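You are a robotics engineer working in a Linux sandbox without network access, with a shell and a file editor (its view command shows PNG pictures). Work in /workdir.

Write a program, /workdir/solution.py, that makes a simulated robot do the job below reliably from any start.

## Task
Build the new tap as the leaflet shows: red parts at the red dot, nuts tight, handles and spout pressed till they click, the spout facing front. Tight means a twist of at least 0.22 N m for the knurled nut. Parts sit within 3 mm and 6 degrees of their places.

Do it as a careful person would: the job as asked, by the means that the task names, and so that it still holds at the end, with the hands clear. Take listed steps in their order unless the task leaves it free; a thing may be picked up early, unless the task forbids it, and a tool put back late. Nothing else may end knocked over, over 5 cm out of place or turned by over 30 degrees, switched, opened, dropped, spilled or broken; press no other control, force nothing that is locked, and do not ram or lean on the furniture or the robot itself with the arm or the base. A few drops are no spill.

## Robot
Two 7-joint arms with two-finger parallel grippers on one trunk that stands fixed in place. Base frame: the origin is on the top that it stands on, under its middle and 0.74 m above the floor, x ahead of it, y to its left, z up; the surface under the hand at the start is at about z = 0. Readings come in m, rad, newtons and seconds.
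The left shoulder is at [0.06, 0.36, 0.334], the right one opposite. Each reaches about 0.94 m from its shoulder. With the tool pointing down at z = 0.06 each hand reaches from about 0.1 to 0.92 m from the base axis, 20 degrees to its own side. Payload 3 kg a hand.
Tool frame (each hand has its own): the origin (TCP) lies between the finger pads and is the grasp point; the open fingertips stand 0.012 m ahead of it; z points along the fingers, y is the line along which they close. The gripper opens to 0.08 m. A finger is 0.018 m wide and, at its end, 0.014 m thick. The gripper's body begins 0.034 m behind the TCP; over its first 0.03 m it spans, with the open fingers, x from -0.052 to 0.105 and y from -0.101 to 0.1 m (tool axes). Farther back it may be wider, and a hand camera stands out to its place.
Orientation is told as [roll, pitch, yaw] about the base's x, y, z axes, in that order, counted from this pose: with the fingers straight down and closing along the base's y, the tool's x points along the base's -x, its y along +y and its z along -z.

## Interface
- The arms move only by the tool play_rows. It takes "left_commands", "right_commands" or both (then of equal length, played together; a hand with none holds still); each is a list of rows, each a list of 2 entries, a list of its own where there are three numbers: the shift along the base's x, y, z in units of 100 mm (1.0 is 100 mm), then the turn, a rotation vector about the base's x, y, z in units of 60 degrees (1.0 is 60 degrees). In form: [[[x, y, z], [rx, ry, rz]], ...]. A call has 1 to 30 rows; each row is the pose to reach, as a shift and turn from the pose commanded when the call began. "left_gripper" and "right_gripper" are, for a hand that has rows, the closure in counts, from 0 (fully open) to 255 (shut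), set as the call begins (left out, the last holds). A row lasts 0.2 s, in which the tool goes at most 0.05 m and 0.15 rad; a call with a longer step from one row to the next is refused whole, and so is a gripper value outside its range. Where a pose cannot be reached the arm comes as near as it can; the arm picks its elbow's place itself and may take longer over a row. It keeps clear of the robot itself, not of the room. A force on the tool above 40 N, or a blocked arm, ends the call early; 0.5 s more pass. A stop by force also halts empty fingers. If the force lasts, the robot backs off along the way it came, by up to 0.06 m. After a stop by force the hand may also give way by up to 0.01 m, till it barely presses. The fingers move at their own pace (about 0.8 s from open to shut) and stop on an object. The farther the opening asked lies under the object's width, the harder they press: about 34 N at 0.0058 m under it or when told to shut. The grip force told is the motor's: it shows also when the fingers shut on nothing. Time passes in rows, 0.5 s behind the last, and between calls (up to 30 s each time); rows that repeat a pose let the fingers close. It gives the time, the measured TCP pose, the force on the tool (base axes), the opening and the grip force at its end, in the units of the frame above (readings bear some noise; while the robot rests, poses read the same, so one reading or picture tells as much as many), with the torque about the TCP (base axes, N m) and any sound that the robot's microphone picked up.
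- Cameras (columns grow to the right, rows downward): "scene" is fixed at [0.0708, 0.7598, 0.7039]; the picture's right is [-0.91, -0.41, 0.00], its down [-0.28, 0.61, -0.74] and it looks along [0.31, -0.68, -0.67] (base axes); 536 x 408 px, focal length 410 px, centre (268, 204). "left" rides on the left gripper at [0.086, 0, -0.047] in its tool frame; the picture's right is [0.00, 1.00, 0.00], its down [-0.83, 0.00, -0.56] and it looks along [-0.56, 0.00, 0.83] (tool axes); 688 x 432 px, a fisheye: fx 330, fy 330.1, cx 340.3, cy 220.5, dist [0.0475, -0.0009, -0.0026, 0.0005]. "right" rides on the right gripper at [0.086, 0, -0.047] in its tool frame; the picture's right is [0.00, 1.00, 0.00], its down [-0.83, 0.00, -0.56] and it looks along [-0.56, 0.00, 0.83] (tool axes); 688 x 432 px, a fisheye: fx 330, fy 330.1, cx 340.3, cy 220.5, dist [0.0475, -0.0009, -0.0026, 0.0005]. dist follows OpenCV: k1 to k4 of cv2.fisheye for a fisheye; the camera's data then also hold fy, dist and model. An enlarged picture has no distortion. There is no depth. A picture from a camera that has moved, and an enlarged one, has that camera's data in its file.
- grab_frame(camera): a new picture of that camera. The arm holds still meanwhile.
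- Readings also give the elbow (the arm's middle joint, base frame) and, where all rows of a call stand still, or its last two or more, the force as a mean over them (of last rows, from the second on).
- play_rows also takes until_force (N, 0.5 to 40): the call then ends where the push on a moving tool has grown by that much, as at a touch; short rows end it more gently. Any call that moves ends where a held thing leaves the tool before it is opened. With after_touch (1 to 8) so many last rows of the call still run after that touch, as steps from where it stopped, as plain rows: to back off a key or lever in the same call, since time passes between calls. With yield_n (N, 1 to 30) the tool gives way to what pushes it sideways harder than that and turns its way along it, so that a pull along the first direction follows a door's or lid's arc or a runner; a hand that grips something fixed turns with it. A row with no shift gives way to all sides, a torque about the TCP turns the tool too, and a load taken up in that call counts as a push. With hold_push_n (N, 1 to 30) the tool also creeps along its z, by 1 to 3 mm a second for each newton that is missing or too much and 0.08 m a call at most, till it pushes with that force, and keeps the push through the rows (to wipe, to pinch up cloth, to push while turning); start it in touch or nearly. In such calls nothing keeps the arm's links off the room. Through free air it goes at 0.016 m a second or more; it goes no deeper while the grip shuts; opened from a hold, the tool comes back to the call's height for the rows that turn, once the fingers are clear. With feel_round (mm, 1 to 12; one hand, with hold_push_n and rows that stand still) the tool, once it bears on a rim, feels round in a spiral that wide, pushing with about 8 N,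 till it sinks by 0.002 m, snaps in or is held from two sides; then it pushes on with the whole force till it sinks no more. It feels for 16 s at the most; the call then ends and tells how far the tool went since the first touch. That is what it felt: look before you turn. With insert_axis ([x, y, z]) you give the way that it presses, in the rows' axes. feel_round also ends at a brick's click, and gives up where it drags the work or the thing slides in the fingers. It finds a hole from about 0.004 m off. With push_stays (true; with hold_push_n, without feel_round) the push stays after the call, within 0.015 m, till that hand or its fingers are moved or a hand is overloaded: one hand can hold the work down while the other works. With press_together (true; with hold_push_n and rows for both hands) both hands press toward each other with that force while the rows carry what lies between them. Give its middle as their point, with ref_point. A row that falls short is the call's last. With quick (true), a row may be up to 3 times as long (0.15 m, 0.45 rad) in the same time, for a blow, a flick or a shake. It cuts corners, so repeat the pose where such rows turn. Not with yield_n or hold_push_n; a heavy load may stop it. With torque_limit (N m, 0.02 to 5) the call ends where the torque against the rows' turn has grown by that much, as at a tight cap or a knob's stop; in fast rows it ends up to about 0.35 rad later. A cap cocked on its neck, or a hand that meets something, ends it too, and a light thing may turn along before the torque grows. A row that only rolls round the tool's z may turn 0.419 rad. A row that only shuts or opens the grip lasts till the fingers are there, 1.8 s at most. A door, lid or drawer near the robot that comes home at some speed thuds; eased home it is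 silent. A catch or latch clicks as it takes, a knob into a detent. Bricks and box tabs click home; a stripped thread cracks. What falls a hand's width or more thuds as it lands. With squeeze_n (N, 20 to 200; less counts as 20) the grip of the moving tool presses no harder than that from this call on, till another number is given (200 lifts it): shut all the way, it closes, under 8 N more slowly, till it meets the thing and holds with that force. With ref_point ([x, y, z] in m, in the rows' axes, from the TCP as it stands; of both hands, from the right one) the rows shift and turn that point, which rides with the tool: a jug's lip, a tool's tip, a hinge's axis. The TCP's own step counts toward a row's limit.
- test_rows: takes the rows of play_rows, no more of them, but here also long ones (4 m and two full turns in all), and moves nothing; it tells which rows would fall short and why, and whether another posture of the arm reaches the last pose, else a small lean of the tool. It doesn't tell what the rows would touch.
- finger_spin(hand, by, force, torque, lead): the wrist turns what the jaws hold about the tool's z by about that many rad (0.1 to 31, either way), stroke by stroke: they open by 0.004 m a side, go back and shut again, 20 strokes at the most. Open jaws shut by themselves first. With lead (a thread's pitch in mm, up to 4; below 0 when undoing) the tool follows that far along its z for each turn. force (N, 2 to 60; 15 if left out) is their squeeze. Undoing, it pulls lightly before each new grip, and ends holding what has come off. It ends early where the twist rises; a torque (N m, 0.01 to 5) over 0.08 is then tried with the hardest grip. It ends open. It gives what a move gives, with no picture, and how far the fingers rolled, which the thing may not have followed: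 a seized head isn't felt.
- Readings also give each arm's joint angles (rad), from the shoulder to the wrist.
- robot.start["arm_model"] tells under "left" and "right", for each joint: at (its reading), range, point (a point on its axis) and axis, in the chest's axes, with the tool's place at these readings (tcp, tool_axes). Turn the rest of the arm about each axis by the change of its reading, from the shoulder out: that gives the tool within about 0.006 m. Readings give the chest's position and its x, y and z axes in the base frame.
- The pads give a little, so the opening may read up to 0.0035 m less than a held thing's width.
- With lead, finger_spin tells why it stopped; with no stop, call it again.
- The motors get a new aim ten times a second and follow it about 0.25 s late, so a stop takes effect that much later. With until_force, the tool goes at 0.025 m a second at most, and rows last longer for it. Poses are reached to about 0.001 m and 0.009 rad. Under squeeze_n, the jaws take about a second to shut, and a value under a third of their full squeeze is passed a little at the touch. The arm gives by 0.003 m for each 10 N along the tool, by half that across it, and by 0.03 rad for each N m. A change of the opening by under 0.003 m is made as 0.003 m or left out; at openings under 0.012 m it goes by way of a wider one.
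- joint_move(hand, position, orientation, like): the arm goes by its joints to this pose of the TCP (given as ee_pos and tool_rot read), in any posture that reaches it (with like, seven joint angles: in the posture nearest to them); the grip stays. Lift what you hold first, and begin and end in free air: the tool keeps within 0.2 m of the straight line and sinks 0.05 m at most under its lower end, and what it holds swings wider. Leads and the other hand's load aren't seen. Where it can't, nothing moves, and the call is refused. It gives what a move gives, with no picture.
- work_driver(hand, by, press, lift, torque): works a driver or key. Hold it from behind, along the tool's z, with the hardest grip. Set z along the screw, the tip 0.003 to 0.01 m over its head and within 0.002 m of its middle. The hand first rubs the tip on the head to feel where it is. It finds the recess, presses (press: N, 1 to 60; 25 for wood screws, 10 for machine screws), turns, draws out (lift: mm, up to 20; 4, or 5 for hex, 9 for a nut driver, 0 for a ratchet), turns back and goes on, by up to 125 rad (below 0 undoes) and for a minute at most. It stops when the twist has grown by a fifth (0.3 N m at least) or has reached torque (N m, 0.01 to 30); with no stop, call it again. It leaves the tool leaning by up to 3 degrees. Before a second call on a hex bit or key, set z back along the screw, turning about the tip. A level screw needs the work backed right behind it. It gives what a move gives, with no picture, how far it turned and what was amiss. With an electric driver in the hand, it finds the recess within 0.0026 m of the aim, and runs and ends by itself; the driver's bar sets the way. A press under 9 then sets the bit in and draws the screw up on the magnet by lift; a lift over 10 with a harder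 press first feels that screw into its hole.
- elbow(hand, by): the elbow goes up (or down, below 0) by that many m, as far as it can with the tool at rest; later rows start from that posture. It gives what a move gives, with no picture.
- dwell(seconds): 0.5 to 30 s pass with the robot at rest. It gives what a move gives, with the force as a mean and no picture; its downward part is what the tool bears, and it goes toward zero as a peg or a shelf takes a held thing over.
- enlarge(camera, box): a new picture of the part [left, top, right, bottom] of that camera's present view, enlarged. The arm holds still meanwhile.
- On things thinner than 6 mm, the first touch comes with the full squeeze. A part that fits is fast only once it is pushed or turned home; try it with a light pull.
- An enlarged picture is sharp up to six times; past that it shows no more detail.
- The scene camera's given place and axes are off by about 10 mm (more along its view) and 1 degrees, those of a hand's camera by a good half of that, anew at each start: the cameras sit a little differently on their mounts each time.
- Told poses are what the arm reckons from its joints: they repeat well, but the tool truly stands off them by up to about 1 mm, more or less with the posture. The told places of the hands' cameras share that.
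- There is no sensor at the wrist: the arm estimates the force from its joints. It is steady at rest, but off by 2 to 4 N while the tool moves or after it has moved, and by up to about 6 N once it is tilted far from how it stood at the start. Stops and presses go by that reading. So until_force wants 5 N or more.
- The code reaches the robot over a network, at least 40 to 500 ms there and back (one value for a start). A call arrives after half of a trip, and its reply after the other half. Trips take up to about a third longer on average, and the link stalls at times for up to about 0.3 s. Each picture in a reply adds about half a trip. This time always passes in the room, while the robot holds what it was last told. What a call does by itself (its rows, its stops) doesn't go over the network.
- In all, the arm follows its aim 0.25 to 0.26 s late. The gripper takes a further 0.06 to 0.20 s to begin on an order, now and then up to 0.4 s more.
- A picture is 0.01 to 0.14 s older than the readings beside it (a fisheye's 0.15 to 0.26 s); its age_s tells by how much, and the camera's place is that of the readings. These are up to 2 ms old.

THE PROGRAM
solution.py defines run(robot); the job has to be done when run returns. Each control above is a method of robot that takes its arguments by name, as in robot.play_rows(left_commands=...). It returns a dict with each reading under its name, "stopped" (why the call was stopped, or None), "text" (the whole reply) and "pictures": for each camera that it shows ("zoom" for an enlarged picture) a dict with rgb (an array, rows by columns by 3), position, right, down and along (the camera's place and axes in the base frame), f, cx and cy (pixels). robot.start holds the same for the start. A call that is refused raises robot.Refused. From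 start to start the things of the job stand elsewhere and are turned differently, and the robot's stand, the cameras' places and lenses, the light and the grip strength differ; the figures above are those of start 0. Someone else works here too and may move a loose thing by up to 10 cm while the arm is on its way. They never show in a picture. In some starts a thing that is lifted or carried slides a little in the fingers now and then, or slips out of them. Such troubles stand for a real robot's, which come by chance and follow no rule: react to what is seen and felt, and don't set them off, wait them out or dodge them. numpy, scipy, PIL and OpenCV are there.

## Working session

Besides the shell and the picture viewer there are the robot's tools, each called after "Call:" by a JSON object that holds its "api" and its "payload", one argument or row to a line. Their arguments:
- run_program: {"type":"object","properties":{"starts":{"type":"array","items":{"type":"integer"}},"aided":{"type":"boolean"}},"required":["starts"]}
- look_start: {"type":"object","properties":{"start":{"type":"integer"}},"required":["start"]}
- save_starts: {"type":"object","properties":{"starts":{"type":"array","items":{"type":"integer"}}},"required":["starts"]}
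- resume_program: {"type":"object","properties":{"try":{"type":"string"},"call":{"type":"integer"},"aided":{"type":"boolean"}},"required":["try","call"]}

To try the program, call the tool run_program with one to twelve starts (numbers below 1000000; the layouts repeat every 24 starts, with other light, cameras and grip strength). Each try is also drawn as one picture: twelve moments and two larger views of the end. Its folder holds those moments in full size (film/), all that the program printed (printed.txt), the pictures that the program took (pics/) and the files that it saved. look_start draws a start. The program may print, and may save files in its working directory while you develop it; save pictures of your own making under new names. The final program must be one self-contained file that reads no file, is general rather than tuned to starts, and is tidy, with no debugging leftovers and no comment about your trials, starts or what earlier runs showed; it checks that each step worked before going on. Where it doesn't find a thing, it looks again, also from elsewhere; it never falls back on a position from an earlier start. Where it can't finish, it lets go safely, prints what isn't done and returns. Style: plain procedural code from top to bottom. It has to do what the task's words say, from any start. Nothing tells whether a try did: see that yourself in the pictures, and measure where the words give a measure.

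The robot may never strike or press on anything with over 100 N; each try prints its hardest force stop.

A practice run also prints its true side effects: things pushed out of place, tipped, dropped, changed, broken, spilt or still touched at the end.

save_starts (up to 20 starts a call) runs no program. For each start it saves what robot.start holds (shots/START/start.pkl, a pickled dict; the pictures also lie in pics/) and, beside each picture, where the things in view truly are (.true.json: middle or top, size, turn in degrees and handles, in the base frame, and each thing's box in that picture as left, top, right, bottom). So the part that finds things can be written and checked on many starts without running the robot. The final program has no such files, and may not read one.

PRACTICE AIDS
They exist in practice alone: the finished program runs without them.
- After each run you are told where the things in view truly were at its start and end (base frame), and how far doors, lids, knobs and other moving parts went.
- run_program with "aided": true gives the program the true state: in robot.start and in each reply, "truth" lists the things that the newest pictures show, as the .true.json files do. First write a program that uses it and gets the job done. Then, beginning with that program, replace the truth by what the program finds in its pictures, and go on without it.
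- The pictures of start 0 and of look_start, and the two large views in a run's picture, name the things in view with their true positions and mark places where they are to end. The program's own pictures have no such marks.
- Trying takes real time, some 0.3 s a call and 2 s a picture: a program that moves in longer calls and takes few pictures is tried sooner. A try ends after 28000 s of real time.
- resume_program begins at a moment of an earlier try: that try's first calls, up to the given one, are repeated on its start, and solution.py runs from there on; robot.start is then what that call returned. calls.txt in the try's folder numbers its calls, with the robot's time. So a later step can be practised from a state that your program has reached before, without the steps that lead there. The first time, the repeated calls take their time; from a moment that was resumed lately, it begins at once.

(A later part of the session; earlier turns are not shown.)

View /workdir/work/sheet0.png

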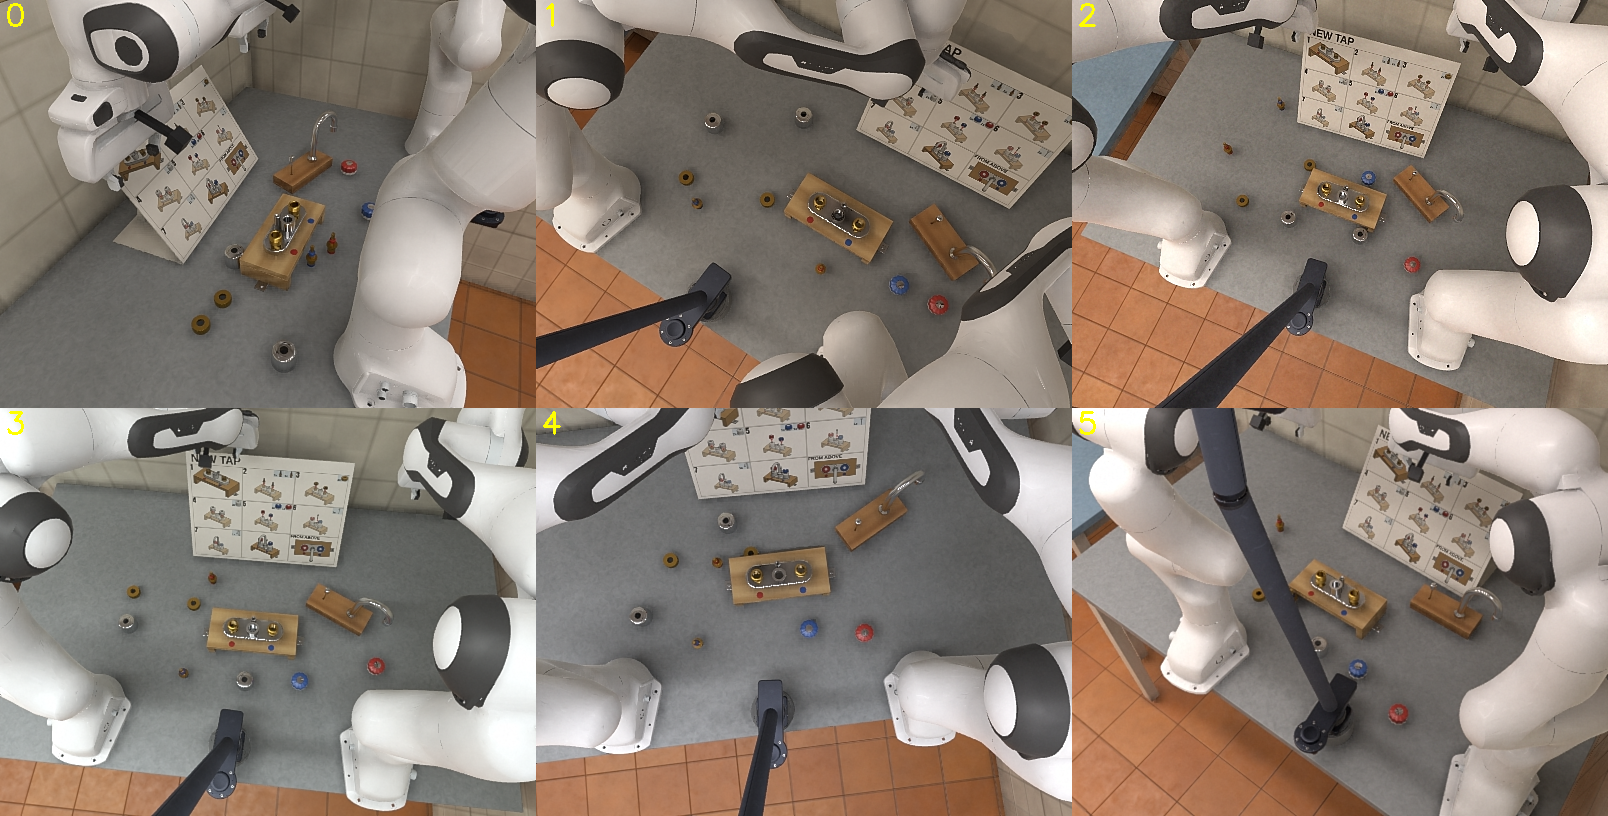

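View /workdir/work/sheet1.png

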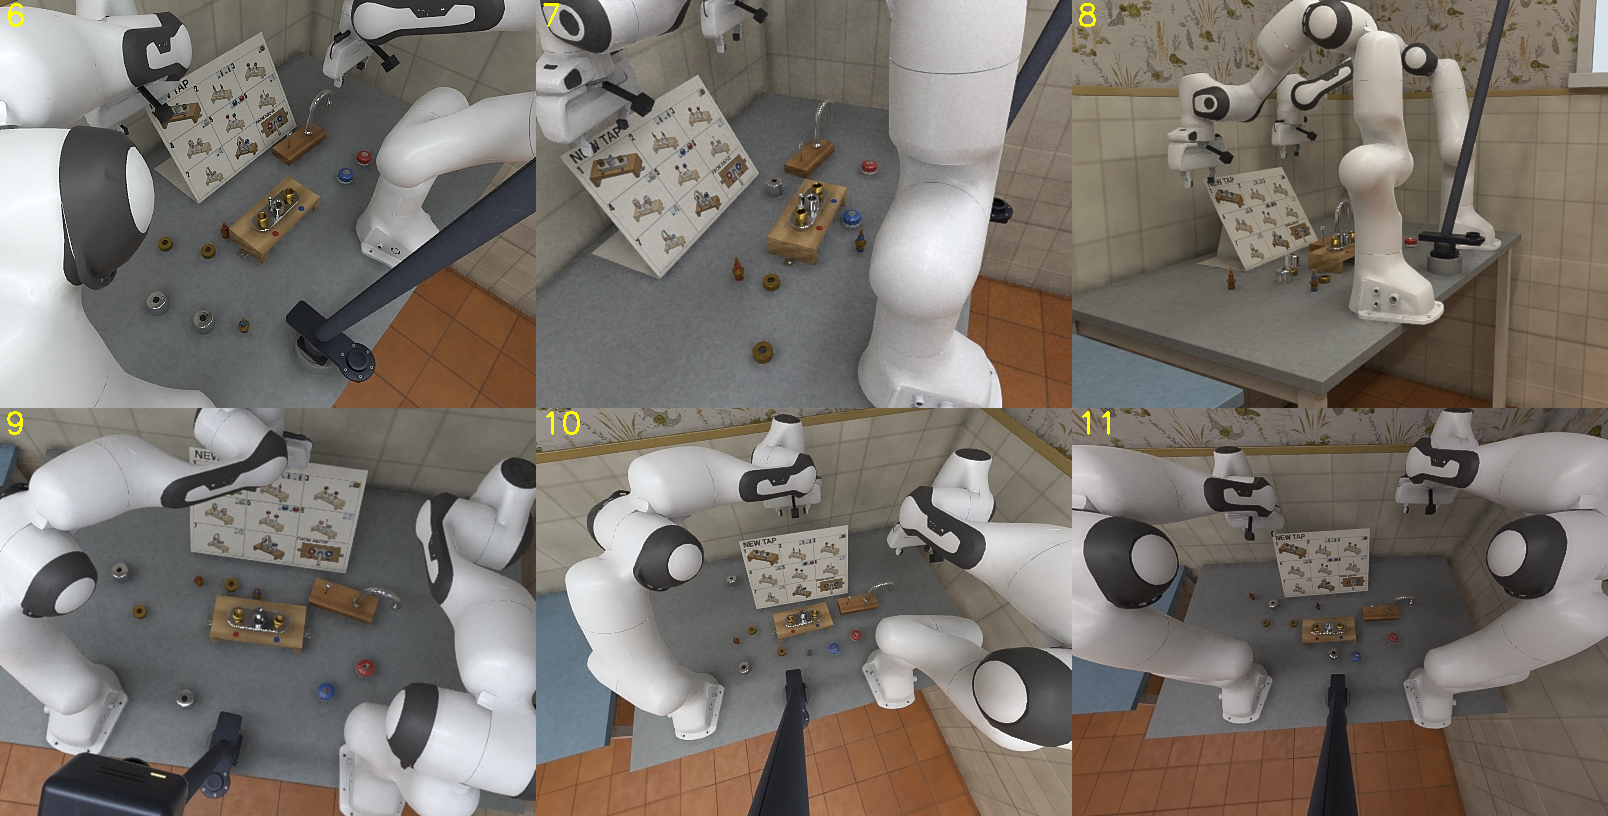

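View /workdir/work/sheet2.png

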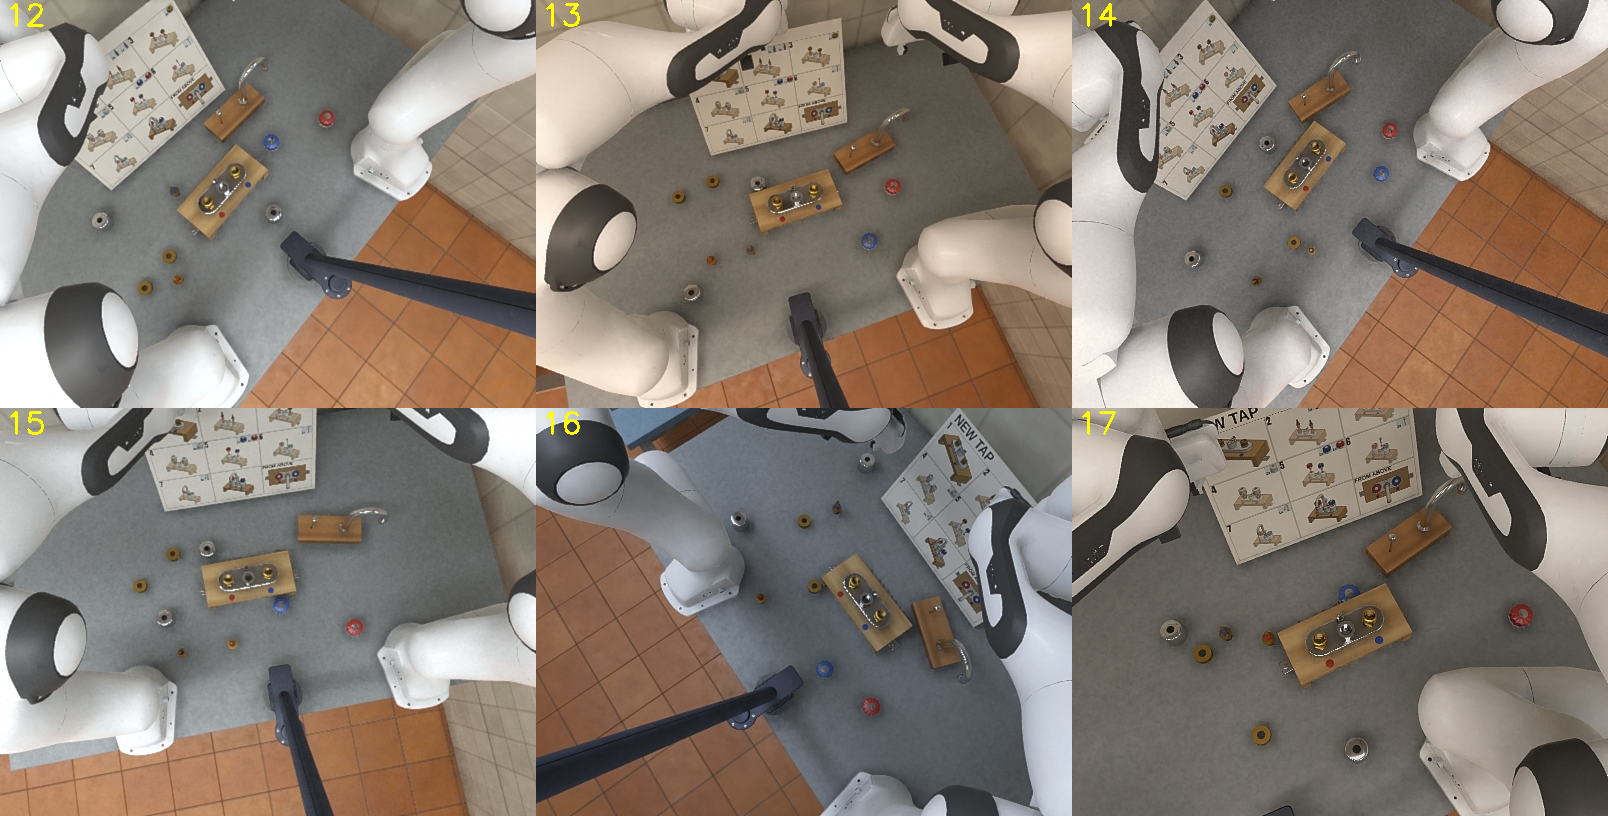

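View /workdir/work/sheet3.png

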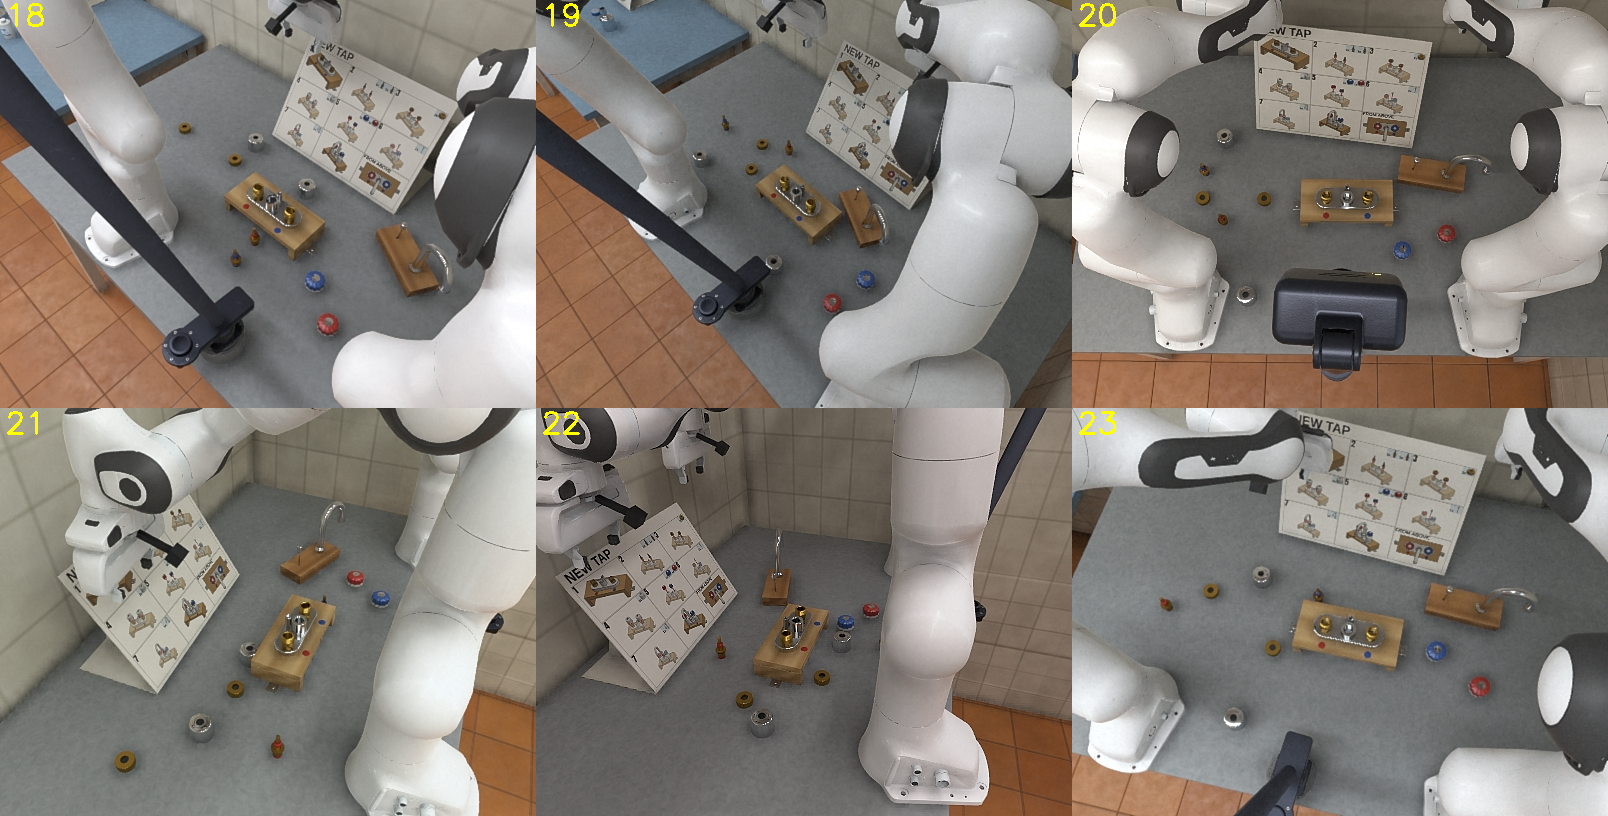

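```bash
cd /workdir; cat > solution.py <<'E'
import numpy as np, cv2
def run(robot):
    print(robot.start.get('truth'))
    print([m for m in dir(robot) if not m.startswith('_')])
    # move the arms up/out of the way a little
    r=robot.play_rows(left_commands=[[[0,0.3*i,0.05*i],[0,0,0]] for i in range(1,9)])
    print(r['text']); print(r.keys()); print(r['pictures'].keys())
    for box in ([185,40,365,170],[188,50,248,100],[240,55,300,105],[295,58,355,108],[188,85,248,135],[240,88,300,138],[290,90,350,140],[188,115,248,165],[235,118,295,168],[285,120,345,170],[200,185,310,260],[300,170,400,240]):
        r=robot.enlarge(camera='scene',box=box)
        print(r['text'], {k:(v if k!='rgb' else v.shape) for k,v in r['pictures']['zoom'].items()})
E
```

```text
(no output)
```

Call:
{"api": "run_program", "payload": {
  "starts": [3],
  "aided": true
}}

```text
start 3: the program ran to its end; ended at 6 s after 13 calls; force stops 0; side effects: none; picture: runs/004_start3/film.png
truly, at the start (base frame, m): red valve middle [0.437, 0.126, 0.03], turned -113.0 degrees; chrome shroud middle [0.274, 0.328, 0.018], turned 62.0 degrees; blue valve middle [0.159, 0.149, 0.03], turned 154.0 degrees; chrome shroud middle [0.162, -0.01, 0.018], turned -4.0 degrees; lift rod middle [0.417, -0.192, 0.046], turned -114.0 degrees; knurled nut middle [0.358, 0.165, 0.008], turned -121.0 degrees; red tap handle middle [0.248, -0.345, 0.016], turned -55.0 degrees; knurled nut middle [0.37, 0.34, 0.008], turned -79.0 degrees; blue tap handle middle [0.181, -0.151, 0.016], turned 148.0 degrees; curved spout middle [0.363, -0.31, 0.083], turned -24.0 degrees; leaflet middle [0.617, -0.006, 0.133], turned -87.0 degrees; parts block middle [0.396, -0.236, 0.014], turned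 -114.0 degrees
truly, at the end (base frame, m): red valve middle [0.437, 0.126, 0.03], turned -113.0 degrees; chrome shroud middle [0.274, 0.328, 0.018], turned 62.0 degrees; blue valve middle [0.159, 0.149, 0.03], turned 154.0 degrees; chrome shroud middle [0.162, -0.01, 0.018], turned -4.0 degrees; lift rod middle [0.417, -0.192, 0.046], turned -114.0 degrees; knurled nut middle [0.358, 0.165, 0.008], turned -121.0 degrees; red tap handle middle [0.248, -0.345, 0.016], turned -55.0 degrees; knurled nut middle [0.37, 0.34, 0.008], turned -79.0 degrees; blue tap handle middle [0.181, -0.151, 0.016], turned 148.0 degrees; curved spout middle [0.363, -0.31, 0.083], turned -24.0 degrees; parts block middle [0.396, -0.236, 0.014], turned -114.0 degrees
cy': 1191.4, 'age_s': 0.106, 'rgb': (408, 536, 3)}
8.16 times; it has an f, cx and cy of its own {'position': array([-0.0502, -0.0887,  1.0491]), 'right': array([ 0.1444, -0.9895,  0.    ]), 'down': array([-0.9202, -0.1343, -0.3677]), 'along': array([ 0.3639,  0.0531, -0.9299]), 'f': 3343.9, 'cx': 676.0, 'cy': 971.0, 'age_s': 0.103, 'rgb': (408, 536, 3)}
8.16 times; it has an f, cx and cy of its own {'position': array([-0.0502, -0.0887,  1.0491]), 'right': array([ 0.1444, -0.9895,  0.    ]), 'down': array([-0.9202, -0.1343, -0.3677]), 'along': array([ 0.3639,  0.0531, -0.9299]), 'f': 3343.9, 'cx': 251.7, 'cy': 946.6, 'age_s': 0.1, 'rgb': (408, 536, 3)}
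8.16 times; it has an f, cx and cy of its own {'position': array([-0.0502, -0.0887,  1.0491]), 'right': array([ 0.1444, -0.9895,  0.    ]), 'down': array([-0.9202, -0.1343, -0.3677]), 'along': array([ 0.3639,  0.0531, -0.9299]), 'f': 3343.9, 'cx': -156.3, 'cy': 930.2, 'age_s': 0.087, 'rgb': (408, 536, 3)}
8.16 times; it has an f, cx and cy of its own {'position': array([-0.0502, -0.0887,  1.0491]), 'right': array([ 0.1444, -0.9895,  0.    ]), 'down': array([-0.9202, -0.1343, -0.3677]), 'along': array([ 0.3639,  0.0531, -0.9299]), 'f': 3343.9, 'cx': 676.0, 'cy': 726.2, 'age_s': 0.094, 'rgb': (408, 536, 3)}
8.16 times; it has an f, cx and cy of its own {'position': array([-0.0502, -0.0887,  1.0491]), 'right': array([ 0.1444, -0.9895,  0.    ]), 'down': array([-0.9202, -0.1343, -0.3677]), 'along': array([ 0.3639,  0.0531, -0.9299]), 'f': 3343.9, 'cx': 292.5, 'cy': 701.8, 'age_s': 0.111, 'rgb': (408, 536, 3)}
8.16 times; it has an f, cx and cy of its own {'position': array([-0.0502, -0.0887,  1.0491]), 'right': array([ 0.1444, -0.9895,  0.    ]), 'down': array([-0.9202, -0.1343, -0.3677]), 'along': array([ 0.3639,  0.0531, -0.9299]), 'f': 3343.9, 'cx': -115.5, 'cy': 685.4, 'age_s': 0.098, 'rgb': (408, 536, 3)}
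4.87 times; it has an f, cx and cy of its own {'position': array([-0.0502, -0.0887,  1.0491]), 'right': array([ 0.1444, -0.9895,  0.    ]), 'down': array([-0.9202, -0.1343, -0.3677]), 'along': array([ 0.3639,  0.0531, -0.9299]), 'f': 1996.8, 'cx': 331.3, 'cy': 113.9, 'age_s': 0.095, 'rgb': (408, 536, 3)}
5.36 times; it has an f, cx and cy of its own {'position': array([-0.0502, -0.0887,  1.0491]), 'right': array([ 0.1444, -0.9895,  0.    ]), 'down': array([-0.9202, -0.1343, -0.3677]), 'along': array([ 0.3639,  0.0531, -0.9299]), 'f': 2196.5, 'cx': -171.5, 'cy': 198.6, 'age_s': 0.092, 'rgb': (408, 536, 3)}
```

```bash
cd /workdir; ls -R runs/004_start3; head -c 3500 runs/004_start3/printed.txt; cat runs/004_start3/calls.txt; cat > work/mont.py <<'E'
import sys, cv2, numpy as np
def mont(files,out,cols=3,w=536,h=408,label=True):
    ims=[]
    for f in files:
        im=cv2.imread(f) if isinstance(f,str) else f
        s=min(w/im.shape[1],h/im.shape[0]); im=cv2.resize(im,None,fx=s,fy=s,interpolation=cv2.INTER_AREA if s<1 else cv2.INTER_CUBIC)
        c=np.zeros((h,w,3),np.uint8); c[:im.shape[0],:im.shape[1]]=im[:h,:w]
        if label and isinstance(f,str): cv2.putText(c,f.split('/')[-1][:-4],(3,14),0,0.5,(0,255,255),1)
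        ims.append(c)
    while len(ims)%cols: ims.append(np.zeros((h,w,3),np.uint8))
    cv2.imwrite(out,np.vstack([np.hstack(ims[i:i+cols]) for i in range(0,len(ims),cols)]))
if __name__=='__main__':
    mont(sys.argv[5:],sys.argv[1],int(sys.argv[2]),int(sys.argv[3]),int(sys.argv[4]))
E
python3 work/mont.py work/m.png 3 536 408 $(ls runs/004_start3/pics/*zoom*.png | sed -n 2,10p); python3 work/mont.py work/m2.png 3 536 408 $(ls runs/004_start3/pics/*zoom*.png | sed -n '1p;11,12p')
```

```text
runs/004_start3:
calls.txt
film
film.png
pics
printed.txt
solution.py

runs/004_start3/film:
00_0s.png
01_0s.png
02_0s.png
03_5s.png
04_5s.png
05_5s.png
06_5s.png
07_5s.png
08_5s.png
09_6s.png
10_6s.png
11_6s.png

runs/004_start3/pics:
000_left.json
000_left.png
000_right.json
000_right.png
000_scene.json
000_scene.png
002_zoom.json
002_zoom.png
003_zoom.json
003_zoom.png
004_zoom.json
004_zoom.png
005_zoom.json
005_zoom.png
006_zoom.json
006_zoom.png
007_zoom.json
007_zoom.png
008_zoom.json
008_zoom.png
009_zoom.json
009_zoom.png
010_zoom.json
010_zoom.png
012_zoom.json
012_zoom.png
013_zoom.json
013_zoom.png
014_zoom.json
014_zoom.png
[{'name': 'red valve', 'centre': [0.437, 0.126, 0.03], 'size': [0.025, 0.025, 0.06], 'yaw': -113.0, 'tilt': 0, 'foot_top_z': [0.0, 0.06]}, {'name': 'chrome shroud', 'centre': [0.274, 0.328, 0.018], 'size': [0.045, 0.045, 0.036], 'yaw': 62.0, 'tilt': 0, 'foot_top_z': [0.0, 0.036]}, {'name': 'blue valve', 'centre': [0.159, 0.149, 0.03], 'size': [0.025, 0.025, 0.06], 'yaw': 154.0, 'tilt': 0, 'foot_top_z': [0.0, 0.06]}, {'name': 'chrome shroud', 'centre': [0.162, -0.01, 0.018], 'size': [0.045, 0.045, 0.036], 'yaw': -4.0, 'tilt': 0, 'foot_top_z': [0.0, 0.036]}, {'name': 'lift rod', 'centre': [0.417, -0.192, 0.046], 'size': [0.014, 0.014, 0.08], 'yaw':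 -114.0, 'tilt': 3, 'foot_top_z': [0.006, 0.087]}, {'name': 'knurled nut', 'centre': [0.358, 0.165, 0.008], 'size': [0.036, 0.036, 0.015], 'yaw': -121.0, 'tilt': 0, 'foot_top_z': [0.0, 0.015]}, {'name': 'red tap handle', 'centre': [0.248, -0.345, 0.016], 'size': [0.043, 0.043, 0.031], 'yaw': -55.0, 'tilt': 0, 'foot_top_z': [0.0, 0.031]}, {'name': 'knurled nut', 'centre': [0.37, 0.34, 0.008], 'size': [0.036, 0.036, 0.015], 'yaw': -79.0, 'tilt': 0, 'foot_top_z': [0.0, 0.015]}, {'name': 'blue tap handle', 'centre': [0.181, -0.151, 0.016], 'size': [0.043, 0.043, 0.031], 'yaw': 148.0, 'tilt': 0, 'foot_top_z': [0.0, 0.031]}, {'name': 'curved spout', 'centre': [0.363, -0.31, 0.083], 'size': [0.028, 0.11, 0.159], 'yaw': -24.0, 'tilt': 4, 'foot_top_z': [0.0, 0.166]}, {'name': 'leaflet', 'centre': [0.617, -0.006, 0.133], 'size': [0.42, 0.193, 0.265], 'yaw': -87.0, 'tilt': 0, 'foot_top_z': [0.0, 0.265]}, {'name': 'parts block', 'centre': [0.396, -0.236, 0.014], 'size': [0.17, 0.07, 0.028], 'yaw': -114.0, 'tilt': 0, 'foot_top_z': [0.0, 0.028]}]
['Refused', 'start']
time_s: 2.3
left_ee_pos: [0.6408, 0.3615, 0.3384]
left_tool_rot: [-0.001, 0.0, -0.002]
left_ft_force: [-0.5, 0.8, 0.4]
left_torque: [-0.12, -0.16, 0.12]
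left_grip_width: 0.08
left_gripper_force: 0.1
left_joint angles: [0.056, 0.094, -0.061, 1.934, 0.009, 1.114, -0.01]
left_elbow: [0.1718, 0.359, 0.6411]
right_ee_pos: [0.5594, -0.388, 0.328]
right_tool_rot: [0.0, -0.002, 0.0]
right_ft_force: [0.1, -0.2, 0.1]
right_torque: [0.02, -0.01, -0.01]
right_grip_width: 0.08
right_gripper_force: 0.0
right_joint angles: [-0.033, -0.136, -0.023, 2.238, -0.003, 1.038, -0.054]
right_elbow: [0.099, -0.3631, 0.6579]
left joints allow a turn about the tool's z of: [3.665, -2.094]
chest position: [-0.0, -0.0, 0.334]
chest axes: [[1.0, 0.0001, 0.0], [-0.0001, 1.0, 0.0], [0.0, 0.0, 1.0]]
dict_keys(['stopped', 'text', 'time_s', 'left_ee_pos', 'left_tool_rot', 'left_ft_force', 'left_torque', 'left_grip_width', 'left_gripper_force', 'left_joint angles', 'left_elbow', 'right_ee_pos', 'right_tool_rot', 'right_ft_force', 'right_torque', 'right_grip_width', 'right_gripper_force', 'right_joint angles', 'right_elbow', "left joints allow a turn about the tool's z of", 'chest position', 'chest axes', 'truth', 'pictures'])
dict_keys([])
2.98 times; it has an f, cx and cy of its own {'position': array([-0.0502, -0.0887,  1.0491]), 'right': array([ 0.1444, -0.9895,  0.    ]), 'down': array([-0.9202, -0.1343, -0.3677]), 'along': array([ 0.3639,  0.0531, -0.9299]), 'f': 1220.3, 'cx': 247.2, 'cy': 498.8, 'age_s': 0.102, 'rgb': (408, 536, 3)}
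8.16 times; it has an f, cx and cy of its own {'position': array([-0.0502, -0.0887,  1.0491]), 'right': array([ 0.1444, -0.9895,  0.    ]), 'down': array([-0.9202, -0.1343, -0.3677]), 'along': array([ 0.3639,  0.0531, -0.9299]), 'f': 3343.9, 'cx'1 2.3 s play_rows
2 2.5 s enlarge
3 2.8 s enlarge
4 3.2 s enlarge
5 3.6 s enlarge
6 3.9 s enlarge
7 4.2 s enlarge
8 4.5 s enlarge
9 4.9 s enlarge
10 5.2 s enlarge
11 5.5 s enlarge
12 5.9 s enlarge
13 6.2 s enlarge
```

View /workdir/work/m.png

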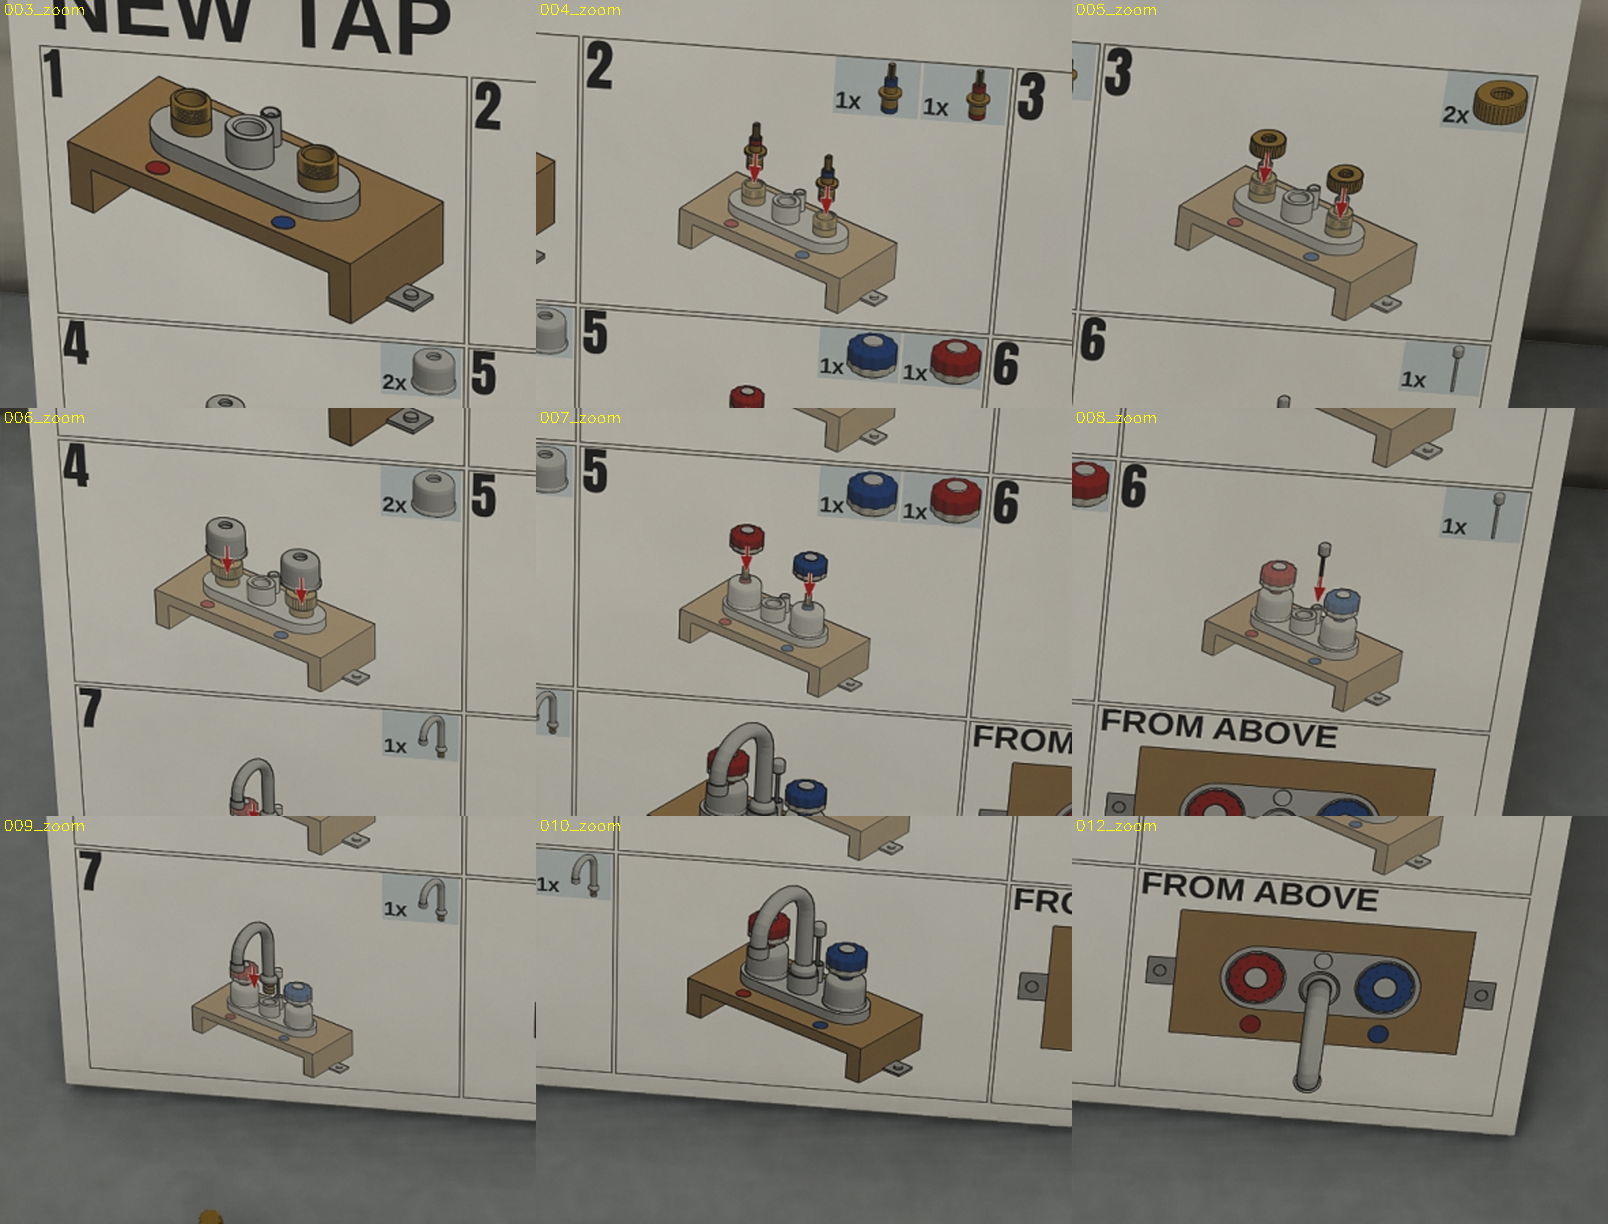

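View /workdir/work/m2.png

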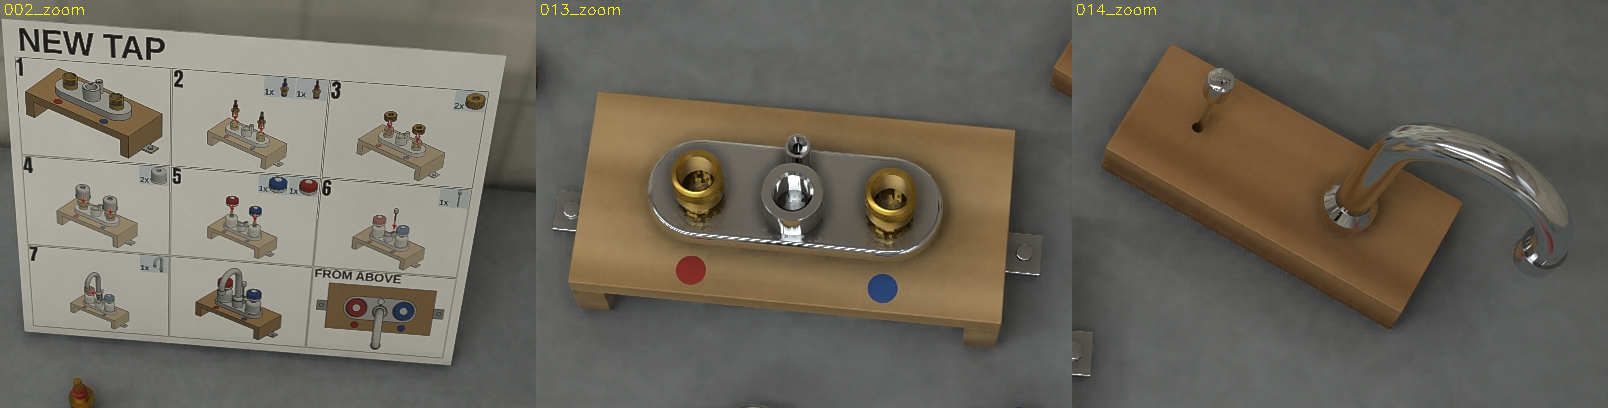

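```bash
cd /workdir; cat > work/lib0.py <<'E'
import numpy as np, cv2, pickle, time
from scipy.spatial.transform import Rotation as Rot
np.set_printoptions(precision=4,suppress=True,linewidth=200)
R0=np.diag([-1.,1.,-1.])
S={}
def upd(r):
    if 'left_ee_pos' in r: S['r']=r
    return r
def pose(h):
    r=S['r']; return np.array(r[h+'_ee_pos']), Rot.from_euler('xyz',r[h+'_tool_rot']).as_matrix()@R0
def down(yaw,pitch=0.0):
    return Rot.from_euler('z',yaw).as_matrix()@Rot.from_euler('y',pitch).as_matrix()@R0
def mkrows(h,p,R,step=0.04,astep=0.13):
    p0,Rc=pose(h); d=np.array(p)-p0; w=Rot.from_matrix(R@Rc.T).as_rotvec()
    n=int(max(1,np.ceil(np.linalg.norm(d)/step),np.ceil(np.linalg.norm(w)/astep)))
    return [[list(d*10*i/n),list(w*3/np.pi*i/n)] for i in range(1,n+1)]
def move(h,p,R=None,grip=None,step=0.04,hold=0,**kw):
    if R is None: R=pose(h)[1]
    while True:
        rows=mkrows(h,p,R,step)
        last=len(rows)+hold<=30
        rows=(rows+[rows[-1]]*hold) if last else rows[:25]
        a={h+'_commands':rows}
        if grip is not None: a[h+'_gripper']=grip
        r=upd(S['robot'].play_rows(**a,**kw))
        if last or r['stopped']: break
    if r['stopped']: print('STOP',r['stopped'])
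    return r
def short(h,tag=''):
    r=S['r']; print(tag,h,'t',r['time_s'],'p',r[h+'_ee_pos'],'rot',r[h+'_tool_rot'],'F',r[h+'_ft_force'],'T',r[h+'_torque'],'w',r[h+'_grip_width'],'gf',r[h+'_gripper_force'],'q',r[h+'_joint angles'])
    for l in r['text'].split('\n'):
        if not l.startswith(('left_','right_','time_s','chest','left joints','right joints')): print('   >>',l)
def project(pic,P):
    P=np.atleast_2d(P)-pic['position']
    x,y,z=P@pic['right'],P@pic['down'],P@pic['along']
    if pic.get('model')=='fisheye':
        r=np.hypot(x,y)+1e-12; t=np.arctan2(r,z); k=pic['dist']
        td=t*(1+k[0]*t**2+k[1]*t**4+k[2]*t**6+k[3]*t**8)
        return np.stack([pic['cx']+pic['f']*td*x/r,pic['cy']+pic['fy']*td*y/r],1)
    return np.stack([pic['cx']+pic['f']*x/z,pic['cy']+pic['f']*y/z],1)
def grab(h):
    return S['robot'].grab_frame(camera=h)['pictures'][h]
def zoom(h,pic,P,half):
    u,v=project(pic,P)[0]
    box=[int(max(0,u-half*1.59)),int(max(0,v-half)),int(min(688,u+half*1.59)),int(min(432,v+half))]
    return S['robot'].enlarge(camera=h,box=box)['pictures']['zoom']
def truth(name,k=0):
    return [np.array(t['centre']) for t in S['robot'].start['truth'] if t['name']==name][k]
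def aim(h,P,dist,yaw,pitch,lift=0.0):
    # put the camera dist from P looking at it
    R=down(yaw,pitch); along=R@np.array([-0.5621,0,0.8271]); c=np.array(P)-dist*along+[0,0,lift]
    return c-R@np.array([0.086,0,-0.047]),R
E
cat work/lib0.py > solution.py; cat >> solution.py <<'E'
def run(robot):
    S['robot']=robot; upd(robot.start)
    move('left',[0.45,0.25,0.33],down(0)); short('left')
    for P in ([0.37,0.34,0.008],[0.274,0.328,0.018],[0.437,0.126,0.03],[0.30,0.03,0.07]):
        p,R=aim('left',P,0.2,0,0)
        move('left',p+[0,0,0.08],R); move('left',p+[0,0,0.02],R,hold=1); short('left')
        pic=grab('left'); z=zoom('left',pic,P,45 if P[2]<0.06 else 110)
        print({k:v for k,v in z.items() if k!='rgb'})
        move('left',p+[0,0,0.1],R)
    move('left',[0.4,0.35,0.3],down(0))
    move('right',[0.4,-0.3,0.33],down(0)); short('right')
    for P,dz in (([0.248,-0.345,0.016],0.02),([0.417,-0.192,0.05],0.08),([0.363,-0.31,0.083],0.12)):
        p,R=aim('right',P,0.2,0,0)
        if P[2]<0.02: p,R=aim('right',P,0.2,np.pi/2,0)
        move('right',p+[0,0,0.18],R); move('right',p+[0,0,dz],R,hold=1); short('right')
        pic=grab('right'); zoom('right',pic,P,45 if P[2]<0.02 else 90)
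        move('right',p+[0,0,0.18],R)
E
```

```text
(no output)
```

Call:
{"api": "run_program", "payload": {
  "starts": [3],
  "aided": true
}}

```text
start 3: the program ran to its end; ended at 46 s after 38 calls; force stops 0; side effects: none; picture: runs/005_start3/film.png
truly, at the start (base frame, m): red valve middle [0.437, 0.126, 0.03], turned -113.0 degrees; chrome shroud middle [0.274, 0.328, 0.018], turned 62.0 degrees; blue valve middle [0.159, 0.149, 0.03], turned 154.0 degrees; chrome shroud middle [0.162, -0.01, 0.018], turned -4.0 degrees; lift rod middle [0.417, -0.192, 0.046], turned -114.0 degrees; knurled nut middle [0.358, 0.165, 0.008], turned -121.0 degrees; red tap handle middle [0.248, -0.345, 0.016], turned -55.0 degrees; knurled nut middle [0.37, 0.34, 0.008], turned -79.0 degrees; blue tap handle middle [0.181, -0.151, 0.016], turned 148.0 degrees; curved spout middle [0.363, -0.31, 0.083], turned -24.0 degrees; leaflet middle [0.617, -0.006, 0.133], turned -87.0 degrees; parts block middle [0.396, -0.236, 0.014], turned -114.0 degrees
truly, at the end (base frame, m): red valve middle [0.437, 0.126, 0.03], turned -113.0 degrees; chrome shroud middle [0.274, 0.328, 0.018], turned 62.0 degrees; blue valve middle [0.159, 0.149, 0.03], turned 154.0 degrees; chrome shroud middle [0.162, -0.01, 0.018], turned -4.0 degrees; lift rod middle [0.417, -0.192, 0.046], turned -114.0 degrees; knurled nut middle [0.358, 0.165, 0.008], turned -121.0 degrees; red tap handle middle [0.248, -0.345, 0.016], turned -55.0 degrees; knurled nut middle [0.37, 0.34, 0.008], turned -79.0 degrees; blue tap handle middle [0.181, -0.151, 0.016], turned 148.0 degrees; curved spout middle [0.363, -0.31, 0.083], turned -24.0 degrees; parts block middle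 [0.396, -0.236, 0.014], turned -114.0 degrees
.08 gf 0.1 q [0.763, -0.593, -0.949, 3.033, -0.834, 0.661, 0.62]
{'position': array([0.2558, 0.339 , 0.1952]), 'right': array([-0.0013,  1.    ,  0.0002]), 'down': array([0.8267, 0.0009, 0.5627]), 'along': array([ 0.5627,  0.0008, -0.8267]), 'f': 1539.9, 'cx': 340.4, 'cy': 423.3, 'age_s': 0.258}
 left t 11.1 p [0.3003, 0.3344, 0.222] rot [0.0, 0.0, 0.0] F [-0.3, 1.9, 0.9] T [-0.08, 0.15, 0.21] w 0.08 gf 0.0 q [1.011, -1.52, -1.077, 3.032, -1.073, 1.573, 0.915]
   >> left hand out of reach, approached as far as the arm can: row 1 (row 1: the arm would meet the robot's body; short by 0.028 m and 0.0 rad)
{'position': array([0.2139, 0.334 , 0.2702]), 'right': array([-0.001 ,  1.    ,  0.0001]), 'down': array([0.8269, 0.0008, 0.5624]), 'along': array([ 0.5624,  0.0007, -0.8269]), 'f': 1448.7, 'cx': 387.6, 'cy': 916.3, 'age_s': 0.232}
 left t 16.2 p [0.4109, 0.1264, 0.1685] rot [0.0, 0.0, 0.0] F [0.4, 1.2, -0.2] T [-0.07, 0.09, 0.23] w 0.08 gf 0.0 q [2.051, -0.96, -1.513, 2.552, -1.159, 1.103, 1.379]
{'position': array([0.3242, 0.1257, 0.2167]), 'right': array([-0.0011,  1.    ,  0.0002]), 'down': array([0.8268, 0.0008, 0.5624]), 'along': array([ 0.5624,  0.0008, -0.8268]), 'f': 1538.4, 'cx': 345.6, 'cy': 432.5, 'age_s': 0.252}
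 left t 21.1 p [0.2741, 0.0305, 0.2084] rot [-0.002, 0.009, 0.0] F [-0.3, 2.7, 0.5] T [-0.23, 0.08, 0.25] w 0.08 gf 0.0 q [2.243, -0.824, -1.293, 2.641, -0.942, 1.045, 1.674]
{'position': array([0.188 , 0.0301, 0.257 ]), 'right': array([-0.0011,  1.    , -0.0016]), 'down': array([0.8315, 0.0018, 0.5556]), 'along': array([ 0.5556, -0.0008, -0.8315]), 'f': 567.8, 'cx': 344.6, 'cy': 378.3, 'age_s': 0.233}
 right t 27.8 p [0.3994, -0.3003, 0.3299] rot [0.0, -0.002, 0.0] F [1.6, 0.4, -0.1] T [0.02, 0.07, -0.11] w 0.08 gf 0.1 q [0.068, -0.646, 0.099, 2.683, 0.066, 1.103, 0.119]
 right t 32.2 p [0.2484, -0.3713, 0.3075] rot [-0.003, 0.005, 1.569] F [0.2, 1.6, 0.1] T [-0.26, -0.05, 0.03] w 0.08 gf 0.1 q [0.435, -1.456, -0.421, 3.033, -0.426, 1.553, -1.178]
   >> right hand out of reach, approached as far as the arm can: row 1 (row 1: the arm would meet the robot's body; short by 0.032 m and 0.0 rad)
 right t 38.8 p [0.3905, -0.1932, 0.2481] rot [0.0, 0.002, 0.003] F [1.0, -0.3, -0.6] T [-0.02, 0.11, 0.01] w 0.08 gf 0.1 q [0.328, -0.429, 0.147, 2.744, 0.084, 0.827, 0.4]
 right t 43.7 p [0.3365, -0.3097, 0.3218] rot [-0.002, 0.004, -0.005] F [1.3, -0.1, 0.5] T [0.04, 0.23, -0.04] w 0.08 gf 0.1 q [0.241, -0.89, -0.056, 2.845, -0.049, 1.189, 0.229]
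```

```bash
cd /workdir; cat runs/005_start3/printed.txt | cut -c1-260 | head -8; python3 work/mont.py work/m.png 3 620 390 $(ls runs/005_start3/pics/*.png | sed -n 4,20p)
```

```text
 left t 2.6 p [0.45, 0.2495, 0.3296] rot [0.0, 0.0, 0.0] F [0.1, -0.1, 1.8] T [0.03, 0.08, 0.08] w 0.08 gf 0.1 q [0.234, -0.431, 0.04, 2.52, 0.019, 1.051, 0.26]
 left t 6.8 p [0.3425, 0.3394, 0.147] rot [0.0, 0.0, 0.0] F [0.8, 0.8, 0.9] T [-0.13, 0.25, 0.18] w 0.08 gf 0.1 q [0.763, -0.593, -0.949, 3.033, -0.834, 0.661, 0.62]
{'position': array([0.2558, 0.339 , 0.1952]), 'right': array([-0.0013,  1.    ,  0.0002]), 'down': array([0.8267, 0.0009, 0.5627]), 'along': array([ 0.5627,  0.0008, -0.8267]), 'f': 1539.9, 'cx': 340.4, 'cy': 423.3, 'age_s': 0.258}
 left t 11.1 p [0.3003, 0.3344, 0.222] rot [0.0, 0.0, 0.0] F [-0.3, 1.9, 0.9] T [-0.08, 0.15, 0.21] w 0.08 gf 0.0 q [1.011, -1.52, -1.077, 3.032, -1.073, 1.573, 0.915]
   >> left hand out of reach, approached as far as the arm can: row 1 (row 1: the arm would meet the robot's body; short by 0.028 m and 0.0 rad)
{'position': array([0.2139, 0.334 , 0.2702]), 'right': array([-0.001 ,  1.    ,  0.0001]), 'down': array([0.8269, 0.0008, 0.5624]), 'along': array([ 0.5624,  0.0007, -0.8269]), 'f': 1448.7, 'cx': 387.6, 'cy': 916.3, 'age_s': 0.232}
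 left t 16.2 p [0.4109, 0.1264, 0.1685] rot [0.0, 0.0, 0.0] F [0.4, 1.2, -0.2] T [-0.07, 0.09, 0.23] w 0.08 gf 0.0 q [2.051, -0.96, -1.513, 2.552, -1.159, 1.103, 1.379]
{'position': array([0.3242, 0.1257, 0.2167]), 'right': array([-0.0011,  1.    ,  0.0002]), 'down': array([0.8268, 0.0008, 0.5624]), 'along': array([ 0.5624,  0.0008, -0.8268]), 'f': 1538.4, 'cx': 345.6, 'cy': 432.5, 'age_s': 0.252}
```

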